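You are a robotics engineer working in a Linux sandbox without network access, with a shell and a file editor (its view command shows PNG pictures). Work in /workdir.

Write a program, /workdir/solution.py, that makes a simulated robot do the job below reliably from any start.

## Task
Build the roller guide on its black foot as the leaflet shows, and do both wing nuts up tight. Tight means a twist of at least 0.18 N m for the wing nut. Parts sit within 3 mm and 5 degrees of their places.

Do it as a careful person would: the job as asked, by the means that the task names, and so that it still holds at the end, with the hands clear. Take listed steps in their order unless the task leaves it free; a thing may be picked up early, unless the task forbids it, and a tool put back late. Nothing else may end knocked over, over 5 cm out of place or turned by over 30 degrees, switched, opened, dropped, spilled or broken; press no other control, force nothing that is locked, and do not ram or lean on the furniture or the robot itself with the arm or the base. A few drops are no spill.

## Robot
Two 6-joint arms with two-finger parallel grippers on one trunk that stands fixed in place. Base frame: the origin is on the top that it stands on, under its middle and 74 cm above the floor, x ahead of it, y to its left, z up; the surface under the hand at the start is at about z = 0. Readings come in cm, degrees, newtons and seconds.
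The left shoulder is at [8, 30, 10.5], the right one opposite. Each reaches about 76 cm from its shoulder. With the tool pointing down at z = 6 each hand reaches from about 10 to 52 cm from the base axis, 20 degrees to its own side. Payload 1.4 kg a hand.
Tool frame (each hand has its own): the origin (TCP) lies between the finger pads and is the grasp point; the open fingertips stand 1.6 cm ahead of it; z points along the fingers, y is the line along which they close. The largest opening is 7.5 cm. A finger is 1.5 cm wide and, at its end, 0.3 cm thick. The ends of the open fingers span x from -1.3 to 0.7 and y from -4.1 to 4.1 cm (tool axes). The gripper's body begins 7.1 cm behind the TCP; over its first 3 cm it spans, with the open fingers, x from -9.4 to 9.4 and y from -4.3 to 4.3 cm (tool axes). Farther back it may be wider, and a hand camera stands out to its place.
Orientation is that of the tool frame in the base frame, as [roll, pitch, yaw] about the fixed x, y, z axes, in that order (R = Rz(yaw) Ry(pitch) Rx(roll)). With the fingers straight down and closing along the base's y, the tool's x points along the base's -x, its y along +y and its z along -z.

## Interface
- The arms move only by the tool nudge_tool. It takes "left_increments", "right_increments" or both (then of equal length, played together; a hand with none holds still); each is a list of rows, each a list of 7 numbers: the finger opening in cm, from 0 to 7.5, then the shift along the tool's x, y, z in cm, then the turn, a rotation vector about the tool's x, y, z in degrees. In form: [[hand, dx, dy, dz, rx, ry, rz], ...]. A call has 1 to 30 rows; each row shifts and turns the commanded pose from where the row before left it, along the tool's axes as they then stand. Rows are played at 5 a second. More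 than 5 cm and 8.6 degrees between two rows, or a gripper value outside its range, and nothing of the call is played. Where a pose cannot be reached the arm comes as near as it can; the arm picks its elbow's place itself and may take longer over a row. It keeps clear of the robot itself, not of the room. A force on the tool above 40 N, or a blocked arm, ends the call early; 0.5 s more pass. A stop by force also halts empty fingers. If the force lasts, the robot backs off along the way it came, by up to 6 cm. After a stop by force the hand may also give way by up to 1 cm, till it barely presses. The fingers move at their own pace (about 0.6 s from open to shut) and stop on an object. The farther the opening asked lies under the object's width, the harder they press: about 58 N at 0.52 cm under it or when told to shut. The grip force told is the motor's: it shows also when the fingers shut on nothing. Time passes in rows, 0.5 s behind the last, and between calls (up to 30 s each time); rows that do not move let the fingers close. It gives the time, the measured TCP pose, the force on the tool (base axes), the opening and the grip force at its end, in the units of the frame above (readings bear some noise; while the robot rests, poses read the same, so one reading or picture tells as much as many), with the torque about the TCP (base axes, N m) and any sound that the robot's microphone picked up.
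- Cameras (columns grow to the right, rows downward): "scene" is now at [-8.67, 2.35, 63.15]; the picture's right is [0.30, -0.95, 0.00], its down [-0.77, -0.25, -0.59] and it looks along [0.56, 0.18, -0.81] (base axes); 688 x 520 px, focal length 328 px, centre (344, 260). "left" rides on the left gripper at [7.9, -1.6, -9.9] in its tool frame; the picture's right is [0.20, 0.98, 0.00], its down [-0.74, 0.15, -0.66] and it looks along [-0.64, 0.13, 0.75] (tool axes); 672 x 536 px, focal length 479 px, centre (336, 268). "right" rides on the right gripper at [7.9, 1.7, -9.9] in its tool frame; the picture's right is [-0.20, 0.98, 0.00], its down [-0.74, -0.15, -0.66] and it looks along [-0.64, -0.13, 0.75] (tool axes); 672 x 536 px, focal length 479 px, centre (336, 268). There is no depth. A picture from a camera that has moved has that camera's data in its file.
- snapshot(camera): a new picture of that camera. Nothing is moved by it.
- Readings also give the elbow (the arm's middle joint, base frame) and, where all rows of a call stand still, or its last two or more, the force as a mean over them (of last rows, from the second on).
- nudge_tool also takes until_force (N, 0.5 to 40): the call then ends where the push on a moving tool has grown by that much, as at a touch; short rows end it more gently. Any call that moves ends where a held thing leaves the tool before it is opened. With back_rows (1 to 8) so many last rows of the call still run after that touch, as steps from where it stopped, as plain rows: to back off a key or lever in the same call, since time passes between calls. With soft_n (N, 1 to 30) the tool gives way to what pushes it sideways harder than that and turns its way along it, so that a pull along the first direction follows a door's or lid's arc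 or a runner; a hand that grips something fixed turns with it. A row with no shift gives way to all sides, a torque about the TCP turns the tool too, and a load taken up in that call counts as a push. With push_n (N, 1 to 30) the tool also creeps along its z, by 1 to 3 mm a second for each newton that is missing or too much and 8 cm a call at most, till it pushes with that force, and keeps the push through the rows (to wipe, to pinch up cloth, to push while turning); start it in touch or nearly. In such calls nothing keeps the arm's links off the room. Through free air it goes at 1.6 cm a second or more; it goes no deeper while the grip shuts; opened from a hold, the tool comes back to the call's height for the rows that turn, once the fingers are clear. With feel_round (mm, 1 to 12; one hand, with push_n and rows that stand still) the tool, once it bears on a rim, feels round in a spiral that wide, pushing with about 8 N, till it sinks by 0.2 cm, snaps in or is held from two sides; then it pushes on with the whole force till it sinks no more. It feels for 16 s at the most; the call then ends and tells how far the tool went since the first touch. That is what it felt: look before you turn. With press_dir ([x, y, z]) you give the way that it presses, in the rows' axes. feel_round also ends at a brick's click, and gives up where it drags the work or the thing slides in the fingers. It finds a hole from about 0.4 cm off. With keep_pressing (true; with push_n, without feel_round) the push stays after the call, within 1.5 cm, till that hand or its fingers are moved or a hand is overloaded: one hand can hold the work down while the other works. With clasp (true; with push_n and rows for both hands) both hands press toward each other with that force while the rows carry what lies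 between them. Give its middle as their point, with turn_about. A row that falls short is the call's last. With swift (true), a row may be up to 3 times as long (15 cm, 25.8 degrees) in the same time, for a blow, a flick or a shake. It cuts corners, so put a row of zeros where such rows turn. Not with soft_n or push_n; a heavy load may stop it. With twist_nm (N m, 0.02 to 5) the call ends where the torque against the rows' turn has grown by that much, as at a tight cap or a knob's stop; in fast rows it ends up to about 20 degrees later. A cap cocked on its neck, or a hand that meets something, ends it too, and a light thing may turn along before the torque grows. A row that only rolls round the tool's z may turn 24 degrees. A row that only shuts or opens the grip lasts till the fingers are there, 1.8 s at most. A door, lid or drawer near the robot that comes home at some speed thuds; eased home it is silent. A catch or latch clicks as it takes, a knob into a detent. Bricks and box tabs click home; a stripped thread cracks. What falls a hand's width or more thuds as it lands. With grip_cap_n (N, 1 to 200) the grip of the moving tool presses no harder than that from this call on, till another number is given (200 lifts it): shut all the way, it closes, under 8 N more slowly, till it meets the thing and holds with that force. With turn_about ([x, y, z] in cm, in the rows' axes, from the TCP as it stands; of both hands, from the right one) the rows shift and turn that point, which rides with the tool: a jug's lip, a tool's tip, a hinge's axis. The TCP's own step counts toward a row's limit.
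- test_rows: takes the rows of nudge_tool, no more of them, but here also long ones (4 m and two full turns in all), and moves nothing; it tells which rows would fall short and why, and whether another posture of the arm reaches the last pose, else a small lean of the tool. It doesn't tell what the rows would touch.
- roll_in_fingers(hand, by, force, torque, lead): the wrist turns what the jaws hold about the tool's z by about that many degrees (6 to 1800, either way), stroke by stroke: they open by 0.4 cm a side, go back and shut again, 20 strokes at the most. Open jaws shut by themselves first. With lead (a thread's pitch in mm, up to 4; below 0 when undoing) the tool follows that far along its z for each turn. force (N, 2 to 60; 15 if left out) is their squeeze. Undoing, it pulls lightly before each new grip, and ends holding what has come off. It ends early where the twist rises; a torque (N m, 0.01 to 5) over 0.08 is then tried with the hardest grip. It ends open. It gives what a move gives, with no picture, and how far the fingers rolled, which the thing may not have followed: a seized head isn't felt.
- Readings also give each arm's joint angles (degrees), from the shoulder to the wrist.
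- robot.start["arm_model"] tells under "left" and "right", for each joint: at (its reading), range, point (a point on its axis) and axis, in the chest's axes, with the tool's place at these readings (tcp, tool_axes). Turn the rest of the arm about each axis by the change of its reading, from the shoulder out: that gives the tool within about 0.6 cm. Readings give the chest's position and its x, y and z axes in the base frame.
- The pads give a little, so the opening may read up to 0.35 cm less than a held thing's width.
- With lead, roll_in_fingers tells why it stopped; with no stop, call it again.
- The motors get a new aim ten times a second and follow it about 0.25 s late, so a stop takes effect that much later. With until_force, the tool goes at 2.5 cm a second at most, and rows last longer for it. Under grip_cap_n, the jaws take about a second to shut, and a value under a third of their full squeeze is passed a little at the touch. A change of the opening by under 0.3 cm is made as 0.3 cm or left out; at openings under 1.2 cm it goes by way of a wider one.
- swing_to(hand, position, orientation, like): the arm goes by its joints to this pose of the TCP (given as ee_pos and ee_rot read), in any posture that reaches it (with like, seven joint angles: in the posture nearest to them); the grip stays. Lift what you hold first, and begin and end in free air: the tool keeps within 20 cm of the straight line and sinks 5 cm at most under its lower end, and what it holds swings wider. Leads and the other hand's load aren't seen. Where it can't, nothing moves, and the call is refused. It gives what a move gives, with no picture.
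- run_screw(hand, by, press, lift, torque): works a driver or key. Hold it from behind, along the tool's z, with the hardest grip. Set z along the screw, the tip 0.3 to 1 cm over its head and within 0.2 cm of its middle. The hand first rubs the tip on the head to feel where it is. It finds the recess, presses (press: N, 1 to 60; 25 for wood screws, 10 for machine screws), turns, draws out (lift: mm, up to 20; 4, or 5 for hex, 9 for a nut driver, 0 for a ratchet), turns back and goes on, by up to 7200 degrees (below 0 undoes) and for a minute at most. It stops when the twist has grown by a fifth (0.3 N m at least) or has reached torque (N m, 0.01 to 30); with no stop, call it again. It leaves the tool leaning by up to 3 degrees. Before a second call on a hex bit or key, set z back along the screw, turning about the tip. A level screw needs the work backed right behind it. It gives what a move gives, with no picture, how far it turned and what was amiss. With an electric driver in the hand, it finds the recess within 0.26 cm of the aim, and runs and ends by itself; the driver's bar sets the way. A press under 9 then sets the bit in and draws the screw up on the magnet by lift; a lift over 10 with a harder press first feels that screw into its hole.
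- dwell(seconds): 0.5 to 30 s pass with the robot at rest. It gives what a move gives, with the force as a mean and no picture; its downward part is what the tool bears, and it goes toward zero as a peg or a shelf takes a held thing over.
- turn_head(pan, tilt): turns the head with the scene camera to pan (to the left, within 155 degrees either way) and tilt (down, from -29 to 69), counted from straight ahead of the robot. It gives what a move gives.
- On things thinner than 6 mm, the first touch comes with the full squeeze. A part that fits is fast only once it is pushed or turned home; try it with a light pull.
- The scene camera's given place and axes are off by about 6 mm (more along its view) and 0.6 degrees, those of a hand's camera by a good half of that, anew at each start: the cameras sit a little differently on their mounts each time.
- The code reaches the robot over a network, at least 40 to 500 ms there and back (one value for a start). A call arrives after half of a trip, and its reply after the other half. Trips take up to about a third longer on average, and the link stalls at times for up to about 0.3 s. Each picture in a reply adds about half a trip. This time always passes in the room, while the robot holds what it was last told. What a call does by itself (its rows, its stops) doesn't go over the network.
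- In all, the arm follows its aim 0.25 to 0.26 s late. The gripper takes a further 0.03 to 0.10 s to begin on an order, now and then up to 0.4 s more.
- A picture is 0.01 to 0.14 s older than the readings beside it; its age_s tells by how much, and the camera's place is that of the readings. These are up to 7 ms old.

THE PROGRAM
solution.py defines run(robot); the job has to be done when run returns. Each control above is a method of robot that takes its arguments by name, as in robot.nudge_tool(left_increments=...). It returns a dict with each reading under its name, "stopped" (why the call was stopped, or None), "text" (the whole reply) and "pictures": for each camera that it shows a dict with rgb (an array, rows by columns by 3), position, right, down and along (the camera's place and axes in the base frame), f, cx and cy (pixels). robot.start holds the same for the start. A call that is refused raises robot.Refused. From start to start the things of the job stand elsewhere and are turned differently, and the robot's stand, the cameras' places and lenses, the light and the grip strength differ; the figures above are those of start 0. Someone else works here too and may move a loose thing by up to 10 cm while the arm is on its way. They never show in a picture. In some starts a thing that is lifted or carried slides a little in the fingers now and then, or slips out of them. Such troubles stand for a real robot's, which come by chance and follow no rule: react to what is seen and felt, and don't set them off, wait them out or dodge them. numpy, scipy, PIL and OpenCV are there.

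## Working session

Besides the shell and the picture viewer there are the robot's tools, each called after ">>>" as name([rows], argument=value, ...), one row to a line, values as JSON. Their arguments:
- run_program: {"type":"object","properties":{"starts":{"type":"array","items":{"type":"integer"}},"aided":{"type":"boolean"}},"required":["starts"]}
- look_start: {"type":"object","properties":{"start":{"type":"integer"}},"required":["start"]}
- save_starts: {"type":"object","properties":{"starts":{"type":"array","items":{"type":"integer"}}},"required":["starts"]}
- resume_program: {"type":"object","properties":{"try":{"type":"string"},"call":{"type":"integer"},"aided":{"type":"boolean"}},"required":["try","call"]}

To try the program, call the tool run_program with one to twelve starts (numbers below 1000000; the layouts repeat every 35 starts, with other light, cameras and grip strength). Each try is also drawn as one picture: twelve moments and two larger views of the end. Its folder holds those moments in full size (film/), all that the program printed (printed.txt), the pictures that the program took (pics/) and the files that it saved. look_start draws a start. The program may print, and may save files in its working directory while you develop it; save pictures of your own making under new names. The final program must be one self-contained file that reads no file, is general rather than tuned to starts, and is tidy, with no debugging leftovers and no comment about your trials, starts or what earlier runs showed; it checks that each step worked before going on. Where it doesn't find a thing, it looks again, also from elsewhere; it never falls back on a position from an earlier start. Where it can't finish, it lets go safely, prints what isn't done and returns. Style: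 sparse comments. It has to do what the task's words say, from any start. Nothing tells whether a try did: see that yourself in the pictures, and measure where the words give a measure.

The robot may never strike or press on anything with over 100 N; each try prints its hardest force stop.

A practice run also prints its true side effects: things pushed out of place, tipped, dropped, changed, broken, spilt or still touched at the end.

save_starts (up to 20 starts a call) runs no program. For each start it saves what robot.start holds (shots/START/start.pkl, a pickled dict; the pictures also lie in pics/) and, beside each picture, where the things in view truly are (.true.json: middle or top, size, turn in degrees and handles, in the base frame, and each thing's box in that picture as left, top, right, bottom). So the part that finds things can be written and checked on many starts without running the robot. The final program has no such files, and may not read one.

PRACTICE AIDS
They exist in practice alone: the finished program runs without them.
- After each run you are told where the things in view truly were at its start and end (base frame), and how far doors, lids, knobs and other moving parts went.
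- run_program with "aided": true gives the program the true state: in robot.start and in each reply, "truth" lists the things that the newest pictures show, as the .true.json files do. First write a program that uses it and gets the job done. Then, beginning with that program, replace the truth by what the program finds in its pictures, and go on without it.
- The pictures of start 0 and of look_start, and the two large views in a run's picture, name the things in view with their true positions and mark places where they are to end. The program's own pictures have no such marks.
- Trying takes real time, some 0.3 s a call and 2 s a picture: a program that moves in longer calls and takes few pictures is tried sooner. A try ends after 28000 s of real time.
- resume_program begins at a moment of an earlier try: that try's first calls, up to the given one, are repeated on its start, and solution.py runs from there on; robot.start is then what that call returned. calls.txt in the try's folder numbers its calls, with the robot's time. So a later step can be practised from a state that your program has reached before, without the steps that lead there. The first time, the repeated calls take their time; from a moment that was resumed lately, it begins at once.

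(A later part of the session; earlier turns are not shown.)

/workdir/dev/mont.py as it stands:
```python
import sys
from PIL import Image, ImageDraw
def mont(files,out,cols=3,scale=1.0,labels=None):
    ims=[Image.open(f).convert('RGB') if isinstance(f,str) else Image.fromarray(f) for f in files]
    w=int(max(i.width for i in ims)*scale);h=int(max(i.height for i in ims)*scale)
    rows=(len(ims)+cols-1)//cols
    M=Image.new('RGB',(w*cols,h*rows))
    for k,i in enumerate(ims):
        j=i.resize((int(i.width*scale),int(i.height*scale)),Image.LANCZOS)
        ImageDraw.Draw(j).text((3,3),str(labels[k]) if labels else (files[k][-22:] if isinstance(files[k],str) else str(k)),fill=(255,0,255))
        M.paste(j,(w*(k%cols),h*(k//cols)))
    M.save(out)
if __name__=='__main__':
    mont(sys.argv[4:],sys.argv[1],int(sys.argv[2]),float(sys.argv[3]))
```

```bash
cd /workdir && sed -n 1,400p dev/src/k_job.py
```

```text
# ---------------------------------------------------------------- moving parts about

PINCHED = np.array([0.06, 0.03, 0.06, 0.6 * DEG, 1.3 * DEG, 0.6 * DEG])
SLID = np.array([0.1, 0.01, 0.1, 0.3 * DEG, 6 * DEG, 0.3 * DEG])
KNOCKED = np.array([0.4, 0.04, 0.4, 8 * DEG, 8 * DEG, 8 * DEG])
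DEPTH_DOUBT = {"spacer": 0.04, "roller": 0.08}
EASY = 7.0


class Handler(Bench):
    """Takes parts up and sets them down."""

    def __init__(self, robot):
        super().__init__(robot)
        self.stale, self.doubt = True, 0.0

    def recover(self):
        """Get the hands up out of whatever they were doing."""
        for arm in self.arms:
            if not arm.load and arm.grip == 0:
                arm.relax()
                arm.set_grip(min(arm.opening + 1.4, OPEN))
            lowest = arm.pose()[2, 3] - (5.5 if arm.load else 1.6)
            if lowest < OVER_PINS - 1:
                self.rise(arm, min(OVER_PINS - lowest, 6.0))

    def holds(self, arm):
        return arm.opening > max(arm.load.width - 0.42, 0.3)

    def stock(self, kind):
        return [body for body in self.loose() if body.kind == kind and body.failures < TRIES]

    def candidate(self, kind):
        """The part to go for: a sure and near one, or failing that a thing of its colour."""
        def lookalike(body):
            surplus = all(seat.kind != body.kind for seat in self.vacant())
            return (TINTS[body.kind] == TINTS[kind] and (body.trust < LIKELY or surplus)
                    and not body.holder and body.failures < TRIES)

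        def cost(body):
            return (norm(body.middle() - self.arms[0].base) / 100 - 4 * min(body.trust, 0.3) + body.failures
                    + (-0.5 if body.holder else 0.8 * (self.foot.distance(body.middle()) < 2.5)))

        if not self.stock(kind) and self.doubt:
            self.search(kind, self.hiding_places())
        parts = self.stock(kind) or [body for body in self.loose() if self.doubt and lookalike(body)]
        if not parts:
            raise Lost(f"no {kind} was seen")
        return min(parts, key=cost)

    def hiding_places(self):
        """Places with the number of sides to look from: the scene camera's blind spots, later all the bench."""
        foot, eye = self.foot.middle() * (1, 1, 0), np.array(self.robot.start["pictures"]["scene"]["position"])
        for arm in self.arms:
            for reach, sides in ((15, 3), (28, 1)):
                yield (arm.base + reach * unit((arm.base - eye) * (1, 1, 0))) * (1, 1, 0), sides
        yield foot, 4
        grid = filter(self.on_bench, np.mgrid[-8:75:17, -55:65:17, 0:1].reshape(3, -1).T if self.doubt > 1.5 else ())
        for place in sorted(grid, key=lambda place: (place[1] < -15, norm(place - foot))):
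            yield place, 1

    def search(self, kind, places):
        """Look at places, each from so many sides, till one more part of a kind is found. False if none is."""
        wanted = len(self.stock(kind)) + 1
        for place, sides in places:
            arms = sorted(self.arms, key=lambda arm: norm(place - arm.base) - 20 * (arm in self.calibrated))
            arm = next((arm for arm in arms if list(self.viewpoints(arm, place, 1))), arms[0])
            for q in self.viewpoints(arm, place, sides):
                self.make_way(arm)
                self.travel(arm, q, OPEN)
                view = self.look(arm)
                self.track(view, self.foot, NUDGE)
                self.spot(view, place)
                if len(self.stock(kind)) >= wanted:
                    return True
        return False

    def choices(self):
        """The arms, each with the cost of putting it to work."""
        return [(arm, 0.7 * (arm not in self.calibrated) + 0.8 * arm.parked()) for arm in self.arms]

    def stroke(self, arm, foot, x, tilts=STROKE_TILTS, least=0.4):
        return plan_stroke(arm, foot, x, self.obstacles(arm, self.foot, *self.built), tilts, least)

    def plan(self, part, seat):
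        """How to take a part to its seat, or else to a free place from which that is more easily done."""
        obstacles, best = {arm: self.obstacles(arm, part) for arm in self.arms}, None
        for rest, arms, goals in self.stations(part, seat, obstacles):
            transfer = best_transfer(arms, part.kind, part.pose(), goals, obstacles, self.doubt,
                                     best.cost - rest if best else np.inf)
            if transfer:
                best = transfer._replace(cost=transfer.cost + rest, relay=rest > 0)
            if best and best.cost < EASY + self.doubt + rest:
                break
        return best

    def stations(self, part, seat, obstacles):
        """Where a part may go: to its seat, to stand elsewhere, or to lie so that it can be stood up.

        Gives the cost of what is then left to do, the arms for the move, and the goals.
        """
        def handy(pose, arms, goals, bound):
            return len(goals) and best_transfer(arms, part.kind, pose, goals, obstacles, bound=bound)

        def stands(spot):
            yaws, twins = ([0], SPINS) if part.kind in ROUND else (SPINS[:12:2], SPINS[::12])
            return np.reshape([pose @ hinge(2, twins) for pose in spot @ hinge(2, yaws)
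                               if part.kind != "axle" and handy(pose, fitters, seats, 5.5)], (-1, 4, 4))

        foot, lying = self.foot.pose(), not upright(part.pose())
        seats = seat_poses(foot, seat)
        takers = fitters = [(arm, cost, TILTS) for arm, cost in self.choices()]
        if seat.kind == "nut":
            strokes = {arm: self.stroke(arm, foot, seat.x, least=0.3) for arm in self.arms}
            fitters = [(arm, cost, [strokes[arm].tilt]) for arm, cost in self.choices() if strokes[arm]]
        yield 0, fitters, seats
        spots = []
        for spot in self.free_places(part, [fitter[0] for fitter in fitters]):
            spots.append((spot, stands(spot)))
            if len(spots[-1][1]):
                yield 2.5, takers, spots[-1][1]
        for spot, goals in spots[:4] * lying:
            arms, goals = (fitters, seats) if part.kind == "axle" else (takers, goals)
            poses = [pose for pose in spot @ hinge(2, SPINS[::2]) @ postures(part.kind)[-1][0]
                     if handy(pose, arms, goals, EASY - 0.5)]
            if poses:
                yield 8.0, takers, np.array(poses)

    def free_places(self, part, fitters):
        """Some free places on the table, handy both from a part and for the arms that would fit it."""
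        known = [body.middle() for body in self.bodies] + [arm.base for arm in self.arms]
        hull = ConvexHull(np.array(known)[:, :2]).equations
        places = np.mgrid[8:56:2.5, -40:50:2.5, 0:1].reshape(3, -1).T
        room = KDTree(self.obstacles(None, part) * (1, 1, 0)).query(places)[0] - part.shape.radius
        free = (room > 2.0) & ((places[:, :2] @ hull[:, :2].T + hull[:, 2]).max(1) < -2)
        taker = min(self.arms, key=lambda arm: norm(part.middle() - arm.base))
        for arm in fitters:
            reach = [norm((places - one.base)[:, :2]) for one in (arm, taker)]
            costs = (np.abs(reach[0] - 31) - 6).clip(0) + 0.7 * (reach[1] - 38).clip(0) + 1.5 * (6 - room).clip(0)
            costs = np.where(free, costs + 0.1 * norm(places - part.middle()), np.inf)
            for _ in range(4):
                k = costs.argmin()
                if costs[k] < np.inf:
                    yield standing(*places[k], np.arctan2(*(places[k] - arm.base)[1::-1]))
                    costs[norm(places - places[k]) < 6] = np.inf

    def fetch(self, seat):
        """Take up a part for a seat, or move one nearer."""
        part = self.candidate(seat.kind)
        part.failures += 1
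        transfer = self.plan(part, seat) if part.kind == seat.kind else None
        say('plan', part.kind, part.middle(), *show(transfer))  #D
        for _ in range(4):
            arm = transfer.arm if transfer else min(self.arms, key=lambda arm: norm(part.middle() - arm.base))
            self.ready(arm, part)
            if transfer:
                self.hover(part, transfer)
            else:
                for q in self.viewpoints(arm, part.middle(), 1):
                    self.travel(arm, q, OPEN)
            part = self.inspect(arm, part, seat.kind)
            transfer = self.plan(part, seat)
            say('replan', *show(transfer))  #D
            if not transfer:
                raise Setback(f"no way to take the {part.kind}")
            step = gap(above(part.pose() @ transfer.flip @ transfer.grasp, 5), arm.pose())
            if transfer.arm is arm and norm(step[:3]) < 2.5 and norm(step[3:]) < 20 * DEG:
                break
        else:
            raise Setback(f"the {part.kind} could not be approached")
        part.reframe(transfer.flip)
        self.clasp(part, transfer)
        self.lift(part, transfer)
        if transfer.relay:
            self.set_down(arm, transfer.goal)

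    def hover(self, part, transfer):
        goal = transfer.arm.reach(above(part.pose() @ transfer.flip @ transfer.grasp, 5))
        self.travel(transfer.arm, goal, transfer.opening)

    def inspect(self, arm, part, kind):
        """Make sure of a part under the hand, or find one of the wanted kind nearby."""
        view, place = self.look(arm), part.middle()
        for twin in self.twins(part.kind, place):
            if twin is not part:
                self.forget(twin)
        doubtful = self.look_round(view, part)
        if not part.holder:
            self.reconsider(view, part)
        found = good(part, self.track(view, part, NUDGE if part.holder else SHOVE))
        found = found and not self.clashes(part, part.pose())
        if not found and part.holder and not good(part.holder, view.measure(part.holder, self.bodies)):
            raise Lost(f"the {part.holder.kind} is not where it was seen")
        for body in [body for body in doubtful if body.trust < LIKELY] + [part] * (not found):
            self.forget(body)
        sure = [part] * bool(found) + (self.spot(view, place) if doubtful or not found else [])
        sure = [body for body in sure if body.kind == kind]
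        if not sure:
            raise Setback(f"no {kind} where one was expected")
        return min(sure, key=lambda body: norm(body.middle() - place))

    def clasp(self, part, transfer):
        """Go down round a part and shut the fingers on it."""
        def tool():
            return part.pose() @ transfer.grasp

        def go_down(goal, height):
            if norm(goal[:3, 3] - arm.base) < 45:
                return self.move(arm, arm.line(above(goal, height), goal), 1.0)
            q, level = arm.reach(goal), apply(goal, PAD[None])[0, 2]
            self.move(arm, arm.lowered(arm.q, PAD[None], level + 4), 1.5)
            arm.edge_to(arm.lowered(q, PAD[None], level + 3))
            self.move(arm, arm.lowered(arm.q, PAD[None], level), 0.6)

        arm, offset, height = transfer.arm, np.zeros(3), 2.5
        if arm.grip != transfer.opening:
            arm.set_grip(transfer.opening)
        for _ in range(3):
            go_down(frame(offset) @ tool(), height)
            if self.track(self.look(arm), part, NUDGE, SHOVE).score < 0.45:
                raise Setback(f"the {part.kind} is not between the fingers")
            miss = (arm.pose() - tool())[:3, 3]
            say('at grasp', gap(arm.pose(), tool())[:3] * 10)  #D
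            if norm(miss / (0.35, 0.35, 0.22)) < 1:
                break
            offset, height = -0.5 * unit(miss) * min(norm(miss), 0.4), 1.0 + norm(miss)
        if flat_washer(part.kind, part.pose()):
            self.move(arm, arm.lowered(arm.q, np.zeros((1, 3)), tool()[2, 3] - 0.4), 0.3)
        arm.set_grip(0)
        say('shut', arm.opening, arm.force)  #D
        if not -0.45 < arm.opening - transfer.width < (0.9 if part.kind == "rail" else 0.25):
            raise Lost(f"the fingers did not close on the {part.kind}")

    def lift(self, part, transfer):
        """Lift a part, which the pads have centred and set square; how far off the camera it is stays in doubt."""
        arm, pads = transfer.arm, frame(PAD)
        miss = gap(part.pose() @ transfer.grasp @ pads, arm.pose() @ pads) * (1, 0, 1, 0, 1, 0)
        held = pads @ small(miss) @ inverse(transfer.grasp @ pads)
        sight = unit(apply(held, part.shape.middle[None])[0] - arm.nominal_mount[:3, 3]) * (1, 0, 1)
        part.reset(held, np.vstack([np.diag(PINCHED), np.r_[sight * DEPTH_DOUBT.get(part.kind, 0.18), 0, 0, 0]]), arm)
        arm.load, part.width = part, min(transfer.width, arm.opening + 0.15)
        start = arm.pose()
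        self.rise(arm, 4)
        if self.check_load(arm, self.look(arm)).score < 0.5:
            self.move(arm, arm.line(raised(start, 2), start), 0.6)
            self.forget(self.let_go(arm, part.pose(), NUDGE))
            raise Lost(f"what was lifted is no {part.kind}")
        say('in hand', gap(part.local(), inverse(transfer.grasp)) * [10, 10, 10, 57.3, 57.3, 57.3])  #D

    def check_load(self, arm, view):
        """Follow a held part, which may have slid down between the pads."""
        if not self.holds(arm):
            raise Setback(f"the {arm.load.kind} slipped out")
        slide = np.vstack([np.diag(SLID), np.r_[arm.pose()[2, :3] * (0.4, 0, 0.4), 0, 0, 0]])
        return self.track(view, arm.load, slide, np.vstack([2.5 * slide, np.diag(KNOCKED)]), wary=True)

    def let_go(self, arm, pose, sigmas, holder=None):
        part, arm.load = arm.load, None
        arm.set_grip(arm.opening + 1.5)
        part.reset(pose, sigmas, holder)
        return part

    def set_down(self, arm, goal):
        part = arm.load
        self.travel(arm, arm.reach(raised(goal, 4) @ inverse(part.local())))
        view = self.look(arm)
        self.check_load(arm, view)
        self.look_round(view, part)
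        self.move(arm, arm.line(*(raised(goal, z) @ inverse(part.local()) for z in (1.0, -0.2))), 0.6)
        say('set down', part.pose()[:3, 3], arm.force)  #D
        yaw = 0 if part.kind in ROUND and upright(goal) else 6
        self.let_go(arm, at_rest(part.kind, part.pose()), slack(0.3, yaw=yaw))
        part.failures = -1
        self.rise(arm, 4)

    def put_aside(self, arm):
        """Set a held part down wherever there is room."""
        part, obstacles = arm.load, self.obstacles(arm)
        for spot, rest in itertools.product(self.free_places(part, [arm]), (np.eye(4), postures(part.kind)[-1][0])):
            rolls = SPINS if part.kind in ROUND and not upright(rest) else np.zeros(1)
            goals = (spot @ hinge(2, SPINS)[:, None] @ rest @ hinge(2, rolls)).reshape(-1, 4, 4)
            depth = -apply(goals @ inverse(part.local()), finger_corners(part.width))[..., 2].min(1)
            goals = raised(goals, depth.clip(0))[depth < 0.9]
            k, _ = cheapest(arm, raised((goals @ inverse(part.local()))[:, None], np.array([0, 4])),
                            part.width + 1.4, obstacles)
            if k is not None:
                return self.set_down(arm, goals[k])
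        raise Setback(f"no room to set the {part.kind} down")


# ---------------------------------------------------------------- the job

PATIENCE = 10
OFFSETS = np.array([(0, 0), (0.2, 0), (-0.2, 0), (0.4, 0), (0.05, 0.2), (0.05, -0.2), (-0.4, 0), (0, 0)])
STIRS = (1.3, 1.8, 2.2, 2.5, 2.8, 2.0)


class Job(Handler):
    """Takes the leaflet's steps one after another."""

    def __init__(self, robot):
        super().__init__(robot)
        self.audited = None

    def nuts(self):
        return [part for part in self.built if part.kind == "nut"]

    def build(self):
        """Work till all is done; after a setback, begin the step anew and a little differently."""
        setbacks = 0
        for _ in range(120):
            try:
                if setbacks:
                    self.recover()
                for arm in self.arms:
                    if arm.load and not self.holds(arm):
                        self.retrieve(arm)
                if self.stale:
                    self.survey()
                    self.stale = False
                if not self.step():
                    return
                setbacks = 0
                keep(self)  #D
            except (Setback, self.robot.Refused, ValueError) as setback:
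                say('SETBACK', setback)  #D
                import traceback; isinstance(setback, ValueError) and say(traceback.format_exc())  #D
                print("Setback:", setback)
                setbacks, self.audited = setbacks + 1, None
                self.stale |= isinstance(setback, Lost)
                if setbacks % 4 == 0:
                    self.distrust()
                if setbacks > PATIENCE:
                    raise
            self.doubt = 0.6 * setbacks
        raise Setback("too many setbacks")

    def step(self):
        """Do the next thing. False when nothing is left."""
        seat = next(iter(self.vacant()), None)
        holder = next((arm for arm in self.arms if arm.load), None)
        nut = min(self.nuts(), key=lambda nut: (nut.tight, nut.tested), default=None)
        if self.foot.trust < SURE:
            self.ready(min(self.arms, key=lambda arm: norm(self.foot.middle() - arm.base)), self.foot)
        if holder:
            self.insert(holder, seat)
        elif nut and not (nut.tight and (seat or nut.tested)):
            self.screw(nut)
        elif seat:
            if seat.kind == "nut":
                self.make_room()
            elif self.built and seat.kind != self.audited:
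                self.audit()
                self.audited = seat.kind
            self.fetch(seat)
            for arm in self.arms:
                if arm.load:
                    self.insert(arm, seat)
        else:
            return False
        return True

    def retrieve(self, arm):
        """Find a part that has slipped out. It may have fallen into its seat."""
        part, seat = arm.load, self.vacant()[0]
        print(f"The {part.kind} has slipped out.")
        if norm((part.middle() - self.seat_pose(seat, 0, 0)[:3, 3])[:2]) < 3:
            return self.release(arm, seat, 0)
        arm.load = None
        self.seek(part)

    def seek(self, part):
        """Find a part that has fallen, and make it the next to be taken."""
        place = part.middle() * (1, 1, 0)
        self.forget(part)
        if not self.search(part.kind, [(place, 4)]):
            raise Lost(f"the {part.kind} has rolled away")
        min(self.stock(part.kind), key=lambda body: norm(body.middle() - place)).failures = -1

    def stand_clear(self):
        """Set down what is held and take the arms away."""
        for attempt in range(TRIES):
            try:
                self.recover()
                for arm in self.arms:
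                    if arm.load and self.holds(arm):
                        self.put_aside(arm)
                    arm.load = None
                    self.park(arm)
                return
            except (Setback, self.robot.Refused):
                if attempt == TRIES - 1:
                    raise

    def check_foot(self, view):
        self.foot.loosen(slack(0.02, 0, 0, 0.1))
        if missing(self.track(view, self.foot, NUDGE, SHOVE)):
            raise Lost("the foot is not where it was")

    def pins(self, seat):
```

```bash
cd /workdir && sed -n 400,712p dev/src/k_job.py
```

```text
    def pins(self, seat):
        """The axle that a seat's part must go over, if any."""
        return [part for part in self.built if part.kind == "axle" and part.seat.x == seat.x and seat.kind != "rail"]

    def seat_pose(self, seat, spin, height):
        """The pose of a part on its way to its seat, in line with the axle if there is one."""
        x, y = next((apply(pin.local(), (seat.mouth - 0.6) * Z[None])[0, :2] for pin in self.pins(seat)), (seat.x, 0))
        return self.foot.pose() @ standing(x, y, height, spin)

    def spin_for(self, arm, seat):
        """How the held part is best turned as it goes to its seat, or None."""
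        part, foot = arm.load, self.foot.pose()
        grasp = inverse(part.local())
        if seat.kind == "nut":
            stroke = self.stroke(arm, foot, seat.x, [tool_pitch(grasp)], 0.15)
            return stroke and stroke.low + np.pi - tool_yaw(grasp) - heading(foot)
        goals = seat_poses(foot, seat)
        k, _ = cheapest(arm, putting(goals, grasp), part.width + 1.4, self.obstacles(arm), self.doubt)
        return None if k is None else heading(inverse(foot) @ goals[k])

    def insert(self, arm, seat):
        part, spin = arm.load, self.spin_for(arm, seat)
        part.failures += 1
        if spin is None or part.failures > 4:
            self.put_aside(arm)
            raise Setback(f"the {part.kind} has to be taken anew")

        def holes():
            return apply(part.local(), spots)

        def place():
            return (inverse(self.seat_pose(seat, spin, 0)) @ part.pose())[:3, 3]

        def tool(height):
            return self.seat_pose(seat, spin, height) @ inverse(part.local())

        def entered():
            return place()[2] < seat.mouth - 0.45

        def check():
            view = self.look(arm)
            if seat.kind != "axle" or not entered():
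                self.check_load(arm, view)
            self.check_foot(view)
            for pin in self.pins(seat):
                self.track(view, pin)
            say('   miss', self.miss(part, seat))  #D
            if lean(part.pose()) > 14 * DEG:
                raise Setback(f"the {part.kind} has turned in the fingers")

        spots, side, headroom = np.outer(STUDS if seat.kind == "rail" else (0,), X), 0, 1.3
        for pin in self.pins(seat):
            pin.loosen(slack(0.01, 0, 0.8))
        self.travel(arm, arm.reach(tool(max(seat.top + 1.8, OVER_PINS))))
        for offset in OFFSETS:
            check()
            if place()[2] > seat.top + 4:
                self.move(arm, arm.line(tool(seat.top + 3)), 1.5)
            arm.edge_to(arm.lowered(arm.reach(tool(seat.mouth)), holes(), seat.top + headroom))
            check()
            if place()[2] < seat.top + 0.5:
                headroom = min(headroom + 1, 3.3)
                continue
            shift = np.r_[offset * (side, 1), 0] @ turn(-tool_yaw(arm.pose()) * Z)
            if not arm.aim_at(holes(), apply(self.seat_pose(seat, spin, seat.mouth), spots) + shift, 0.06):
                continue
            self.move(arm, arm.lowered(arm.q, holes(), max(seat.mouth - 0.85, seat.release)), 0.3)
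            say('sunk', offset * (side, 1), self.miss(part, seat), arm.force)  #D
            if seat.kind == "nut":
                return self.start_nut(arm, seat)
            # A part that seems to stop too high is farther out than it seems.
            side, touch = side or (-1 if place()[2] > seat.mouth - 0.08 else 1), arm.q
            for sideways in STIRS:
                if not entered():
                    arm.stir(arm.lowered(touch, holes(), part.pose()[2, 3]), holes().mean(0), sideways)
                    shift = (part.pose() - self.seat_pose(seat, spin, 0))[:3, 3] * (1, 1, 0)
                    say('   stirred', sideways, self.miss(part, seat))  #D
            if entered():
                self.move(arm, arm.line(frame(shift) @ tool(seat.release - 0.1)), 0.4)
                check()
                if place()[2] < seat.release + 0.4 and (seat.kind == "axle" or norm(place()[:2]) < 0.55):
                    break
            self.move(arm, arm.line(raised(arm.pose(), seat.top + 0.5 - place()[2]), tool(seat.top + 1.3)), 0.8)
        else:
            raise Setback(f"the {part.kind} did not go on")
        self.release(arm, seat, spin)

    def release(self, arm, seat, spin):
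        part = arm.load
        self.leave(arm, seat, inverse(self.foot.pose()) @ self.seat_pose(seat, spin, seat.rest),
                   slack(0.06, 0.03, 1.2 if seat.kind == "axle" else 0.5, 0.5 * (seat.kind == "rail")))
        self.rise(arm, 4)
        self.confirm(arm, part)

    def leave(self, arm, seat, pose, sigmas):
        part = self.let_go(arm, pose, sigmas, self.foot)
        part.seat = seat
        self.built.append(part)

    def confirm(self, arm, part):
        """See that a part has come to rest at its seat, if need be from several sides. If not, it is loose again."""
        scores, others = [], self.viewpoints(arm, part.middle(), 4)
        while True:
            view = self.look(arm)
            self.check_foot(view)
            fit = self.track(view, part, slack(0.05, 1.3, 3), slack(0.8, 0.05, 1), slack(0.6, 1.3, 3))
            if fit.length > 30:
                scores.append(fit.score)
            truly(self, part)  #D
            off = part.local()[:3, 3] - (part.seat.x, 0, part.seat.rest)
            seated = norm(off[:2]) < 0.4 and abs(off[2]) < 0.3
            # From one side, an axle that stands beside its socket can look like one that stands in it.
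            done = fit.score > 0.68 and seated and len(scores) > (part.kind == "axle")
            q = None if done else next((q for q in others if norm(q - view.q) > 30 * DEG), None)
            if q is None:
                break
            self.travel(arm, q, OPEN)
        seen = scores and max(np.mean(scores) + 0.15, scores[-1]) > 0.68
        if not (seen and seated):
            self.built.remove(part)
            part.failures = -1
            if not seen:
                self.seek(part)
            raise Setback(f"the {part.kind} is not at its seat")

    def audit(self):
        """See that the parts built in so far are still there; one that is not is loose again."""
        rolled = [part.seat.x for part in self.built if part.kind == "roller"]
        scores = {part: [] for part in self.built if part.kind not in ("washer", "bush") or part.seat.x not in rolled}
        place = self.foot.middle()
        arm, _ = min(self.choices(), key=lambda choice: choice[1] - len(list(self.viewpoints(choice[0], place, 3))))
        self.ready(arm, self.foot)
        for q in self.viewpoints(arm, place, 5):
            self.travel(arm, q, OPEN)
            view = self.look(arm)
            self.check_foot(view)
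            for part in list(scores):
                fit = view.measure(part, self.bodies, slack(0.06, 0.03, 1))
                say('   audit', part.kind, part.seat.x, fit.score, int(fit.length))  #D
                if fit.length > 60:
                    scores[part].append(fit.score)
                    if fit.score > 0.62:
                        del scores[part]
            if not scores:
                return
        for part in reversed(scores):
            if len(scores[part]) > 1:
                self.built.remove(part)
                self.seek(part)
                raise Setback(f"a {part.kind} has come off")

    # ------------------------------------------------------------ wing nuts

    def workable(self, foot, least):
        return all(any(self.stroke(arm, foot, x, least=least) for arm in self.arms) for x in STUDS)

    def make_room(self):
        """Where a nut could not be turned, slide the foot by its rail to the nearest place where both can."""
        foot, rail = self.foot.pose(), next(part for part in self.built if part.kind == "rail")
        if self.workable(foot, 0.4):
            return
        around = self.obstacles(None, self.foot, *self.built)
        around = around[(around[:, 2] < 8) & (norm(around - foot[:3, 3]) < 32)]
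        obstacles = {arm: self.obstacles(arm, self.foot, *self.built) for arm in self.arms}
        moves = np.mgrid[-18:19:1.5, -18:19:1.5, 0:1, 0:1, 0:1, -45 * DEG:46 * DEG:15 * DEG].reshape(6, -1).T
        studs = apply(foot @ small(moves), np.outer(STUDS, X))
        reach = np.min([np.abs(norm((studs - arm.base)[..., :2]) - 29) for arm in self.arms], 0)
        moves = moves[np.all((reach < 11) & (norm(studs) > 17), 1)]
        for move in sorted(moves, key=lambda move: norm(move * (1, 1, 0, 0, 0, 10))):
            way = foot @ small(np.outer(np.linspace(0, 1, 9), move))
            gaps = (np.abs(apply(inverse(way), around)[..., :2]) - (9, 4)).max(2).min(1, initial=9)
            if gaps.min() > min(gaps[0] - 0.1, 1.5) and all(
                    self.workable(frame(1.2 * miss) @ way[-1], 0.45) for miss in (X, -X, Y, -Y)):
                transfer = best_transfer([(*choice, TILTS) for choice in self.choices()], "rail", rail.pose(),
                                         way[-1:] @ rail.local(), obstacles, self.doubt)
                if transfer:
                    return self.slide(rail, transfer, way)
        raise Lost("there is no room to turn the nuts")

    def slide(self, rail, transfer, way):
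        arm = transfer.arm
        say('slide', way[0, :2, 3], way[-1, :2, 3], (heading(way[-1]) - heading(way[0])) / DEG, *show(transfer))  #D
        self.ready(arm, rail)
        self.hover(rail, transfer)
        self.check_foot(self.look(arm))
        self.clasp(rail, transfer)
        grasp = inverse(self.foot.pose()) @ arm.pose()
        try:
            path = arm.line(*raised(way[1:], -0.2) @ grasp)
            self.move(arm, path, 0.6)
            for _ in range(3):
                if arm.aim is not None and norm(gap(arm.pose(), arm.true(path[-1]))[:3]) > 0.5:
                    arm.play(arm.aim + np.outer((0.25, 0.5, 0.75, 1, 1, 1), path[-1] - arm.q))
                    say('   dragged', gap(arm.pose(), arm.true(path[-1]))[:3], arm.force)  #D
        finally:
            foot = arm.pose() @ inverse(grasp)
            self.foot.reset(standing(*foot[:2, 3], 0, heading(foot)), slack(0.4, yaw=3))
        self.recover()
        self.confirm(arm, rail)

    def start_nut(self, arm, seat):
        """Give a nut that has been set on its stud its first half turn."""
        nut = arm.load
        spin = heading(inverse(self.foot.pose()) @ nut.pose())
        poses = self.foot.pose() @ standing(seat.x, 0, 6.25) @ hinge(2, spin - np.linspace(0, np.pi, 27)[1:])
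        if not arm.play(arm.lead(arm.reach(poses @ inverse(nut.local())))):
            raise Setback(f"the {arm.name} arm was stopped: {arm.stopped}")
        say('started', self.miss(nut, seat), arm.force, arm.torque)  #D
        self.leave(arm, seat, standing(seat.x, 0, 6.45, heading(inverse(self.foot.pose()) @ nut.pose())),
                   slack(0.03, 0.12, 1.0, 8))
        nut.turned, nut.tight = np.pi, False

    def screw(self, nut):
        """Turn a nut down half a turn at a time, till it is tight. If it moved much, both are tried again."""
        x, turned = nut.seat.x, nut.turned
        strokes = [(cost, arm, self.stroke(arm, self.foot.pose(), x, least=0.2)) for arm, cost in self.choices()]
        strokes = [(cost - stroke.ease, arm, stroke) for cost, arm, stroke in strokes if stroke]
        if not strokes:
            self.make_room()
            raise Setback("the nut could not be turned where it was")
        _, arm, stroke = min(strokes, key=lambda entry: entry[0])
        self.ready(arm, nut)
        for _ in range(24):
            if self.half_turn(arm, nut, stroke):
                break
        else:
            raise Setback("the nut does not get tight")
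        self.rise(arm, 2.5)
        nut.tight = nut.tested = True
        for other in self.nuts() if nut.turned - turned > 70 * DEG else ():
            other.tested = False

    def half_turn(self, arm, nut, stroke):
        """Take a nut by its wings and turn it as far as the wrist goes. True if it got tight."""
        def way(height, yaws):
            return turning(arm, self.foot.pose(), nut.seat.x, height, np.asarray(yaws), stroke.tilt)

        def start():
            return min(stroke.low + 25 * DEG + (heading(nut.pose()) - stroke.low - 25 * DEG) % np.pi, stroke.high)

        def yaw():
            return stroke.low + np.pi / 2 + wrap(tool_yaw(arm.pose()) - stroke.low - np.pi / 2)

        height = max(nut.local()[2, 3], 6.0) + 0.15
        if norm(apply(arm.pose(), PAD[None])[0] - nut.middle()) > 1.5:
            self.travel(arm, way(height + 2.0, start()), NUT_OPENING)
            self.check_foot(self.look(arm))
        elif arm.grip != NUT_OPENING:
            arm.set_grip(NUT_OPENING)
        self.move(arm, way(height + 0.5, np.linspace(yaw(), start(), 20)), 3.0)
        view = self.look(arm)
        self.check_foot(view)
        self.track(view, nut, slack(0.02, 0.15, 1, 20))
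        truly(self, nut)  #D
        self.move(arm, way(height, [start()]), 0.4)
        arm.set_grip(0)
        say('stroke %.1f' % (nut.turned / np.pi), 'z', nut.local()[2, 3], 'from', (start() - stroke.low) / DEG, 'w', arm.opening, 'pad', apply(inverse(self.foot.pose()) @ arm.pose(), PAD[None])[0] - (nut.seat.x, 0, 0))  #D
        if arm.opening < 0.8:
            self.built.remove(nut)
            raise Lost("the nut is not on its stud")
        before, foot, tight = yaw(), heading(self.foot.pose()), False
        if nut.turned > 8.5 * np.pi or nut.local()[2, 3] < 6.12:
            tight = self.tighten(arm, way(height, np.arange(before, stroke.low - DEG, -4 * DEG)))
        else:
            yaws = np.linspace(before, stroke.low, int((before - stroke.low) / (7 * DEG)) + 2)[1:]
            arm.play(arm.lead(way(height - 0.1, yaws)))
            say('   wound', arm.force, arm.torque)  #D
        angle = before - yaw() - wrap(foot - heading(self.foot.pose()))
        nut.turned += angle
        nut.origin = nut.origin @ standing(0, 0, -0.05 * angle / np.pi * (not tight), -angle)
        nut.loosen(slack(0.005, 0.01, 0.1, 5))
        self.foot.loosen(slack(0.08, 0, 0, 0.8))
        arm.set_grip(NUT_OPENING)
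        return tight

    def tighten(self, arm, path):
        """Turn by small steps, pressing the foot down. True at full twist, or if the foot turns along all the same."""
        aims, tight = path + arm.pushing(path, PAD, -PRESS * Z), False
        log = []  #D
        for rows in np.array_split(aims, (len(aims) + 3) // 4):
            if not arm.play(rows):
                raise Setback(f"the {arm.name} arm was stopped: {arm.stopped}")
            twist = arm.torque[2]
            log.append('%.2f' % twist)  #D
            if twist > 0.35:
                before = heading(self.foot.pose())
                fit = self.track(self.look(arm), self.foot, NUDGE, SHOVE, wary=True)
                log.append('(%.1f)' % (wrap(before - heading(self.foot.pose())) / DEG))  #D
                tight = twist > TWIST or missing(fit) or wrap(before - heading(self.foot.pose())) > 3 * DEG
                if tight:
                    print(f"A nut holds against {twist:.2f} N m.")
                    break
        say('   tight' if tight else '   gentle', *log, arm.force)  #D
        arm.relax()
        return tight

    def left_to_do(self):
        return ([f"fit the {seat.kind} at {seat.x:+} cm along the foot" for seat in self.vacant()]
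                + [f"tighten the nut at {nut.seat.x:+} cm along the foot" for nut in self.nuts() if not nut.tested])


def run(robot):
    job = Job(robot)
    for stage in (job.build, job.stand_clear):
        try:
            stage()
        except Exception as trouble:
            import traceback; isinstance(trouble, Setback) or say(traceback.format_exc())  #D
            print("Giving up:", trouble)
    left = job.left_to_do()
    print("Not done: " + "; ".join(left) if left else "The guide is built and both nuts are tight.")
```

```bash
cd /workdir && sed -n 251,262p runs/047_start1012/say.txt | cut -c1-220; sed -n 295,392p runs/047_start1012/say.txt | cut -c1-200 | grep -v "see foot\|see jaws" | head -70; cat dev/t48.py | head -50
```

```text
207  369 plan bush [61.51 17.15  1.4 ] left cost 1.4 tilt 30 goal [36.571 31.341  4.01 ]
209  373    see board 0.20/811/2.7 [0. 0. 0. 0. 0. 0.] 
209  373    see stand 0.17/511/1.2 [0. 0. 0. 0. 0. 0.] 
209  373    rival 0 True 0.61 against 0.62
209  373    rival 2.20 True 0.51 against 0.62
209  373    see bush 0.61/211/3.0 [29.8  7.7 -0.  -0.  -0.   0. ] 
209  373 replan left cost 3.5 tilt 40 goal [36.261 31.292  4.01 ]
211  380    see board 0.00/0/0.0 [0. 0. 0. 0. 0. 0.] 
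211  380    see stand 0.93/384/2.7 [ 0.3  0.4  0.  -0.1 -0.   0.1] 
211  380    see bush 0.99/138/2.9 [-34.1  -6.3   0.   -0.   -0.   -0.1] DRIFT 1.20
211  380 replan left cost 1.3 tilt 30 goal [36.255 31.283  4.009]
213  384    see board 0.81/897/5.9 [-4.4  5.1  0.3 -0.1  0.2  0. ] DRIFT 0.25
239  428 plan bush [74.771 35.669  0.7  ] none
241  461    see board 0.86/778/4.1 [ 5.7 -5.5 -0.2  0.1  0.1 -0.2] DRIFT 0.25
241  461    see stand 0.90/537/5.8 [-0.9  1.  -0.1 -0.2  0.1  0.2] 
241  461    rival 0 False 0.55 against 0.55
241  461    rival 0 True 0.93 against 0.55
241  461    see bush 0.95/117/0.6 [-1.9 -2.5 -0.  -0.   0.   0. ] 
241  461 replan left cost 17.6 tilt 50 goal [33.157 33.217  4.011]
243  476    see board 0.00/0/0.0 [0. 0. 0. 0. 0. 0.] 
243  476    see stand 0.22/161/0.4 [0. 0. 0. 0. 0. 0.] 
243  476    rival 0 True 0.62 against 0.62
243  476    see bush 0.62/233/2.7 [29.8  7.4  0.  -0.  -0.  -0.5] DRIFT 1.20
243  476 replan none
243  476 SETBACK no way to take the bush
246  492    audit axle -3.60 0.90 57
246  492    audit axle 0.00 0.93 60
246  492    audit axle 3.60 0.91 123
246  492    audit washer -3.60 0.93 120
246  492    audit washer 0.00 0.88 131
246  492    audit washer 3.60 0.92 165
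246  492    audit bush -3.60 0.91 138
246  492    audit bush 0.00 0.89 142
248  496    audit axle -3.60 0.90 63
248  496 plan bush [77.542 36.204  1.401] none
250  509    see board 0.93/560/2.1 [ 2.5 -0.7 -0.1  0.  -0.  -0.3] DRIFT 0.25
250  509    see stand 0.87/408/5.4 [-0.7  0.  -0.  -0.1  0.   0. ] 
250  509    see bush 0.95/127/2.6 [-30.3  -8.3  -0.   -0.    0.   -1.6] DRIFT 1.20
250  509 replan left cost 18.3 tilt 50 goal [33.189 33.218  4.012]
252  524    see board 0.00/0/0.0 [0. 0. 0. 0. 0. 0.] 
252  524    see stand 0.26/63/0.5 [0. 0. 0. 0. 0. 0.] 
252  524    rival 0 True 0.55 against 0.58
252  524    see bush 0.58/234/3.3 [35.4  9.1  0.1  0.  -0.   1. ] DRIFT 1.20
252  524 spotted axle [72.048 27.085  3.102] 0.43 0.01/104/0.0
252  524 SETBACK no bush where one was expected
255  531    audit axle -3.60 0.96 57
255  531    audit axle 0.00 0.94 60
255  531    audit axle 3.60 0.87 123
255  531    audit washer -3.60 0.85 120
255  531    audit washer 0.00 0.88 131
255  531    audit washer 3.60 0.90 166
255  531    audit bush -3.60 0.90 137
255  531    audit bush 0.00 0.93 142
257  535    audit axle -3.60 0.90 63
263  547    rival 0 False 0.47 against 0.47
263  547    rival 0 True 0.28 against 0.47
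263  547    rival 0 False 0.49 against 0.47
263  547 spotted spacer [11.243 46.506  0.65 ] 0.66 0.47/203/1.3
263  547    rival 0 False 0.46 against 0.48
263  547    rival 0 True 0.24 against 0.48
263  547    rival 0 False 0.58 against 0.48
263  547    rival 0 False 0.46 against 0.48
263  547 spotted spacer [ 8.781 43.899  0.65 ] 0.74 0.47/220/0.3
263  547    rival 0 True 0.31 against 0.41
263  547    rival 0 True 0.26 against 0.41
263  547 spotted nut [14.261 48.925  0.84 ] 0.71 0.31/249/0.5
263  547    rival 0 True 0.31 against 0.33
263  547 spotted nut [ 7.095 41.616  0.84 ] 0.58 0.28/243/2.2
278  591    rival 0 True 0.42 against 0.45
278  591    rival 1.60 True 0.41 against 0.45
278  591    rival 0 True 0.41 against 0.45
278  591    rival 1.60 True 0.42 against 0.45
278  591 spotted nut [35.626 26.248  0.84 ] 0.47 0.41/238/1.1
284  606 SETBACK no bush was seen
294  625 survey lea(67,-3)3.0 foo(36,31)3.0 bus(39,29)3.0 bus(36,31)3.0 axl(33,33)3.0 axl(36,31)3.0 was(36,31)3.0 was(39,29)3.0 axl(39,29)3.0 was(33,33)3.0 sta(69,25)0.7 boa(60,34)0.7 tra(28,-1)0.9 sp
296  641    audit axle -3.60 0.96 58
296  641    audit axle 0.00 0.91 61
296  641    audit axle 3.60 0.90 124
296  641    audit washer -3.60 0.95 121
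296  641    audit washer 0.00 0.88 137
296  641    audit washer 3.60 0.91 169
296  641    audit bush -3.60 0.91 139
"""t48.py run n...: expected outlines over the pictures taken at those calls"""
from replay import *
import replay
run=sys.argv[1]; ns=list(map(int,sys.argv[2:]))
R=Replay(run,max(ns)+1); replay.PROXY=R; replay.say=lambda *a:None
import lib; lib.Outline=Outline
_look=Bench.look; fs=[]
def look(self,arm):
    v=_look(self,arm)
    if R.n in ns:
        st=self.belief.mean; items=[(b.shape,v.relative(b)(st),v.screens(b,self.bodies)) for b in self.bodies]
        items=[i for i in items if Outline(v,*i).length>10]
        im=draw(v,items,1.3,(0,0,*v.size)); f=f'/tmp/v{R.n}.png'; Image.fromarray(im).save(f); fs.append(f)
        print(R.n,(arm.q/DEG).round(),arm.pose()[:3,3].round(1)); pickle.dump(dumps((self,arm,v)),open(f'/tmp/v{R.n}.pkl','wb'))
    return v
Bench.look=look
j=Job(R)
try: j.build()
except (End,Setback) as e: pass
mont('/tmp/m.png',2,1,fs) if 0 else os.system('python mont.py /tmp/m.png 2 1 '+' '.join(fs))
```

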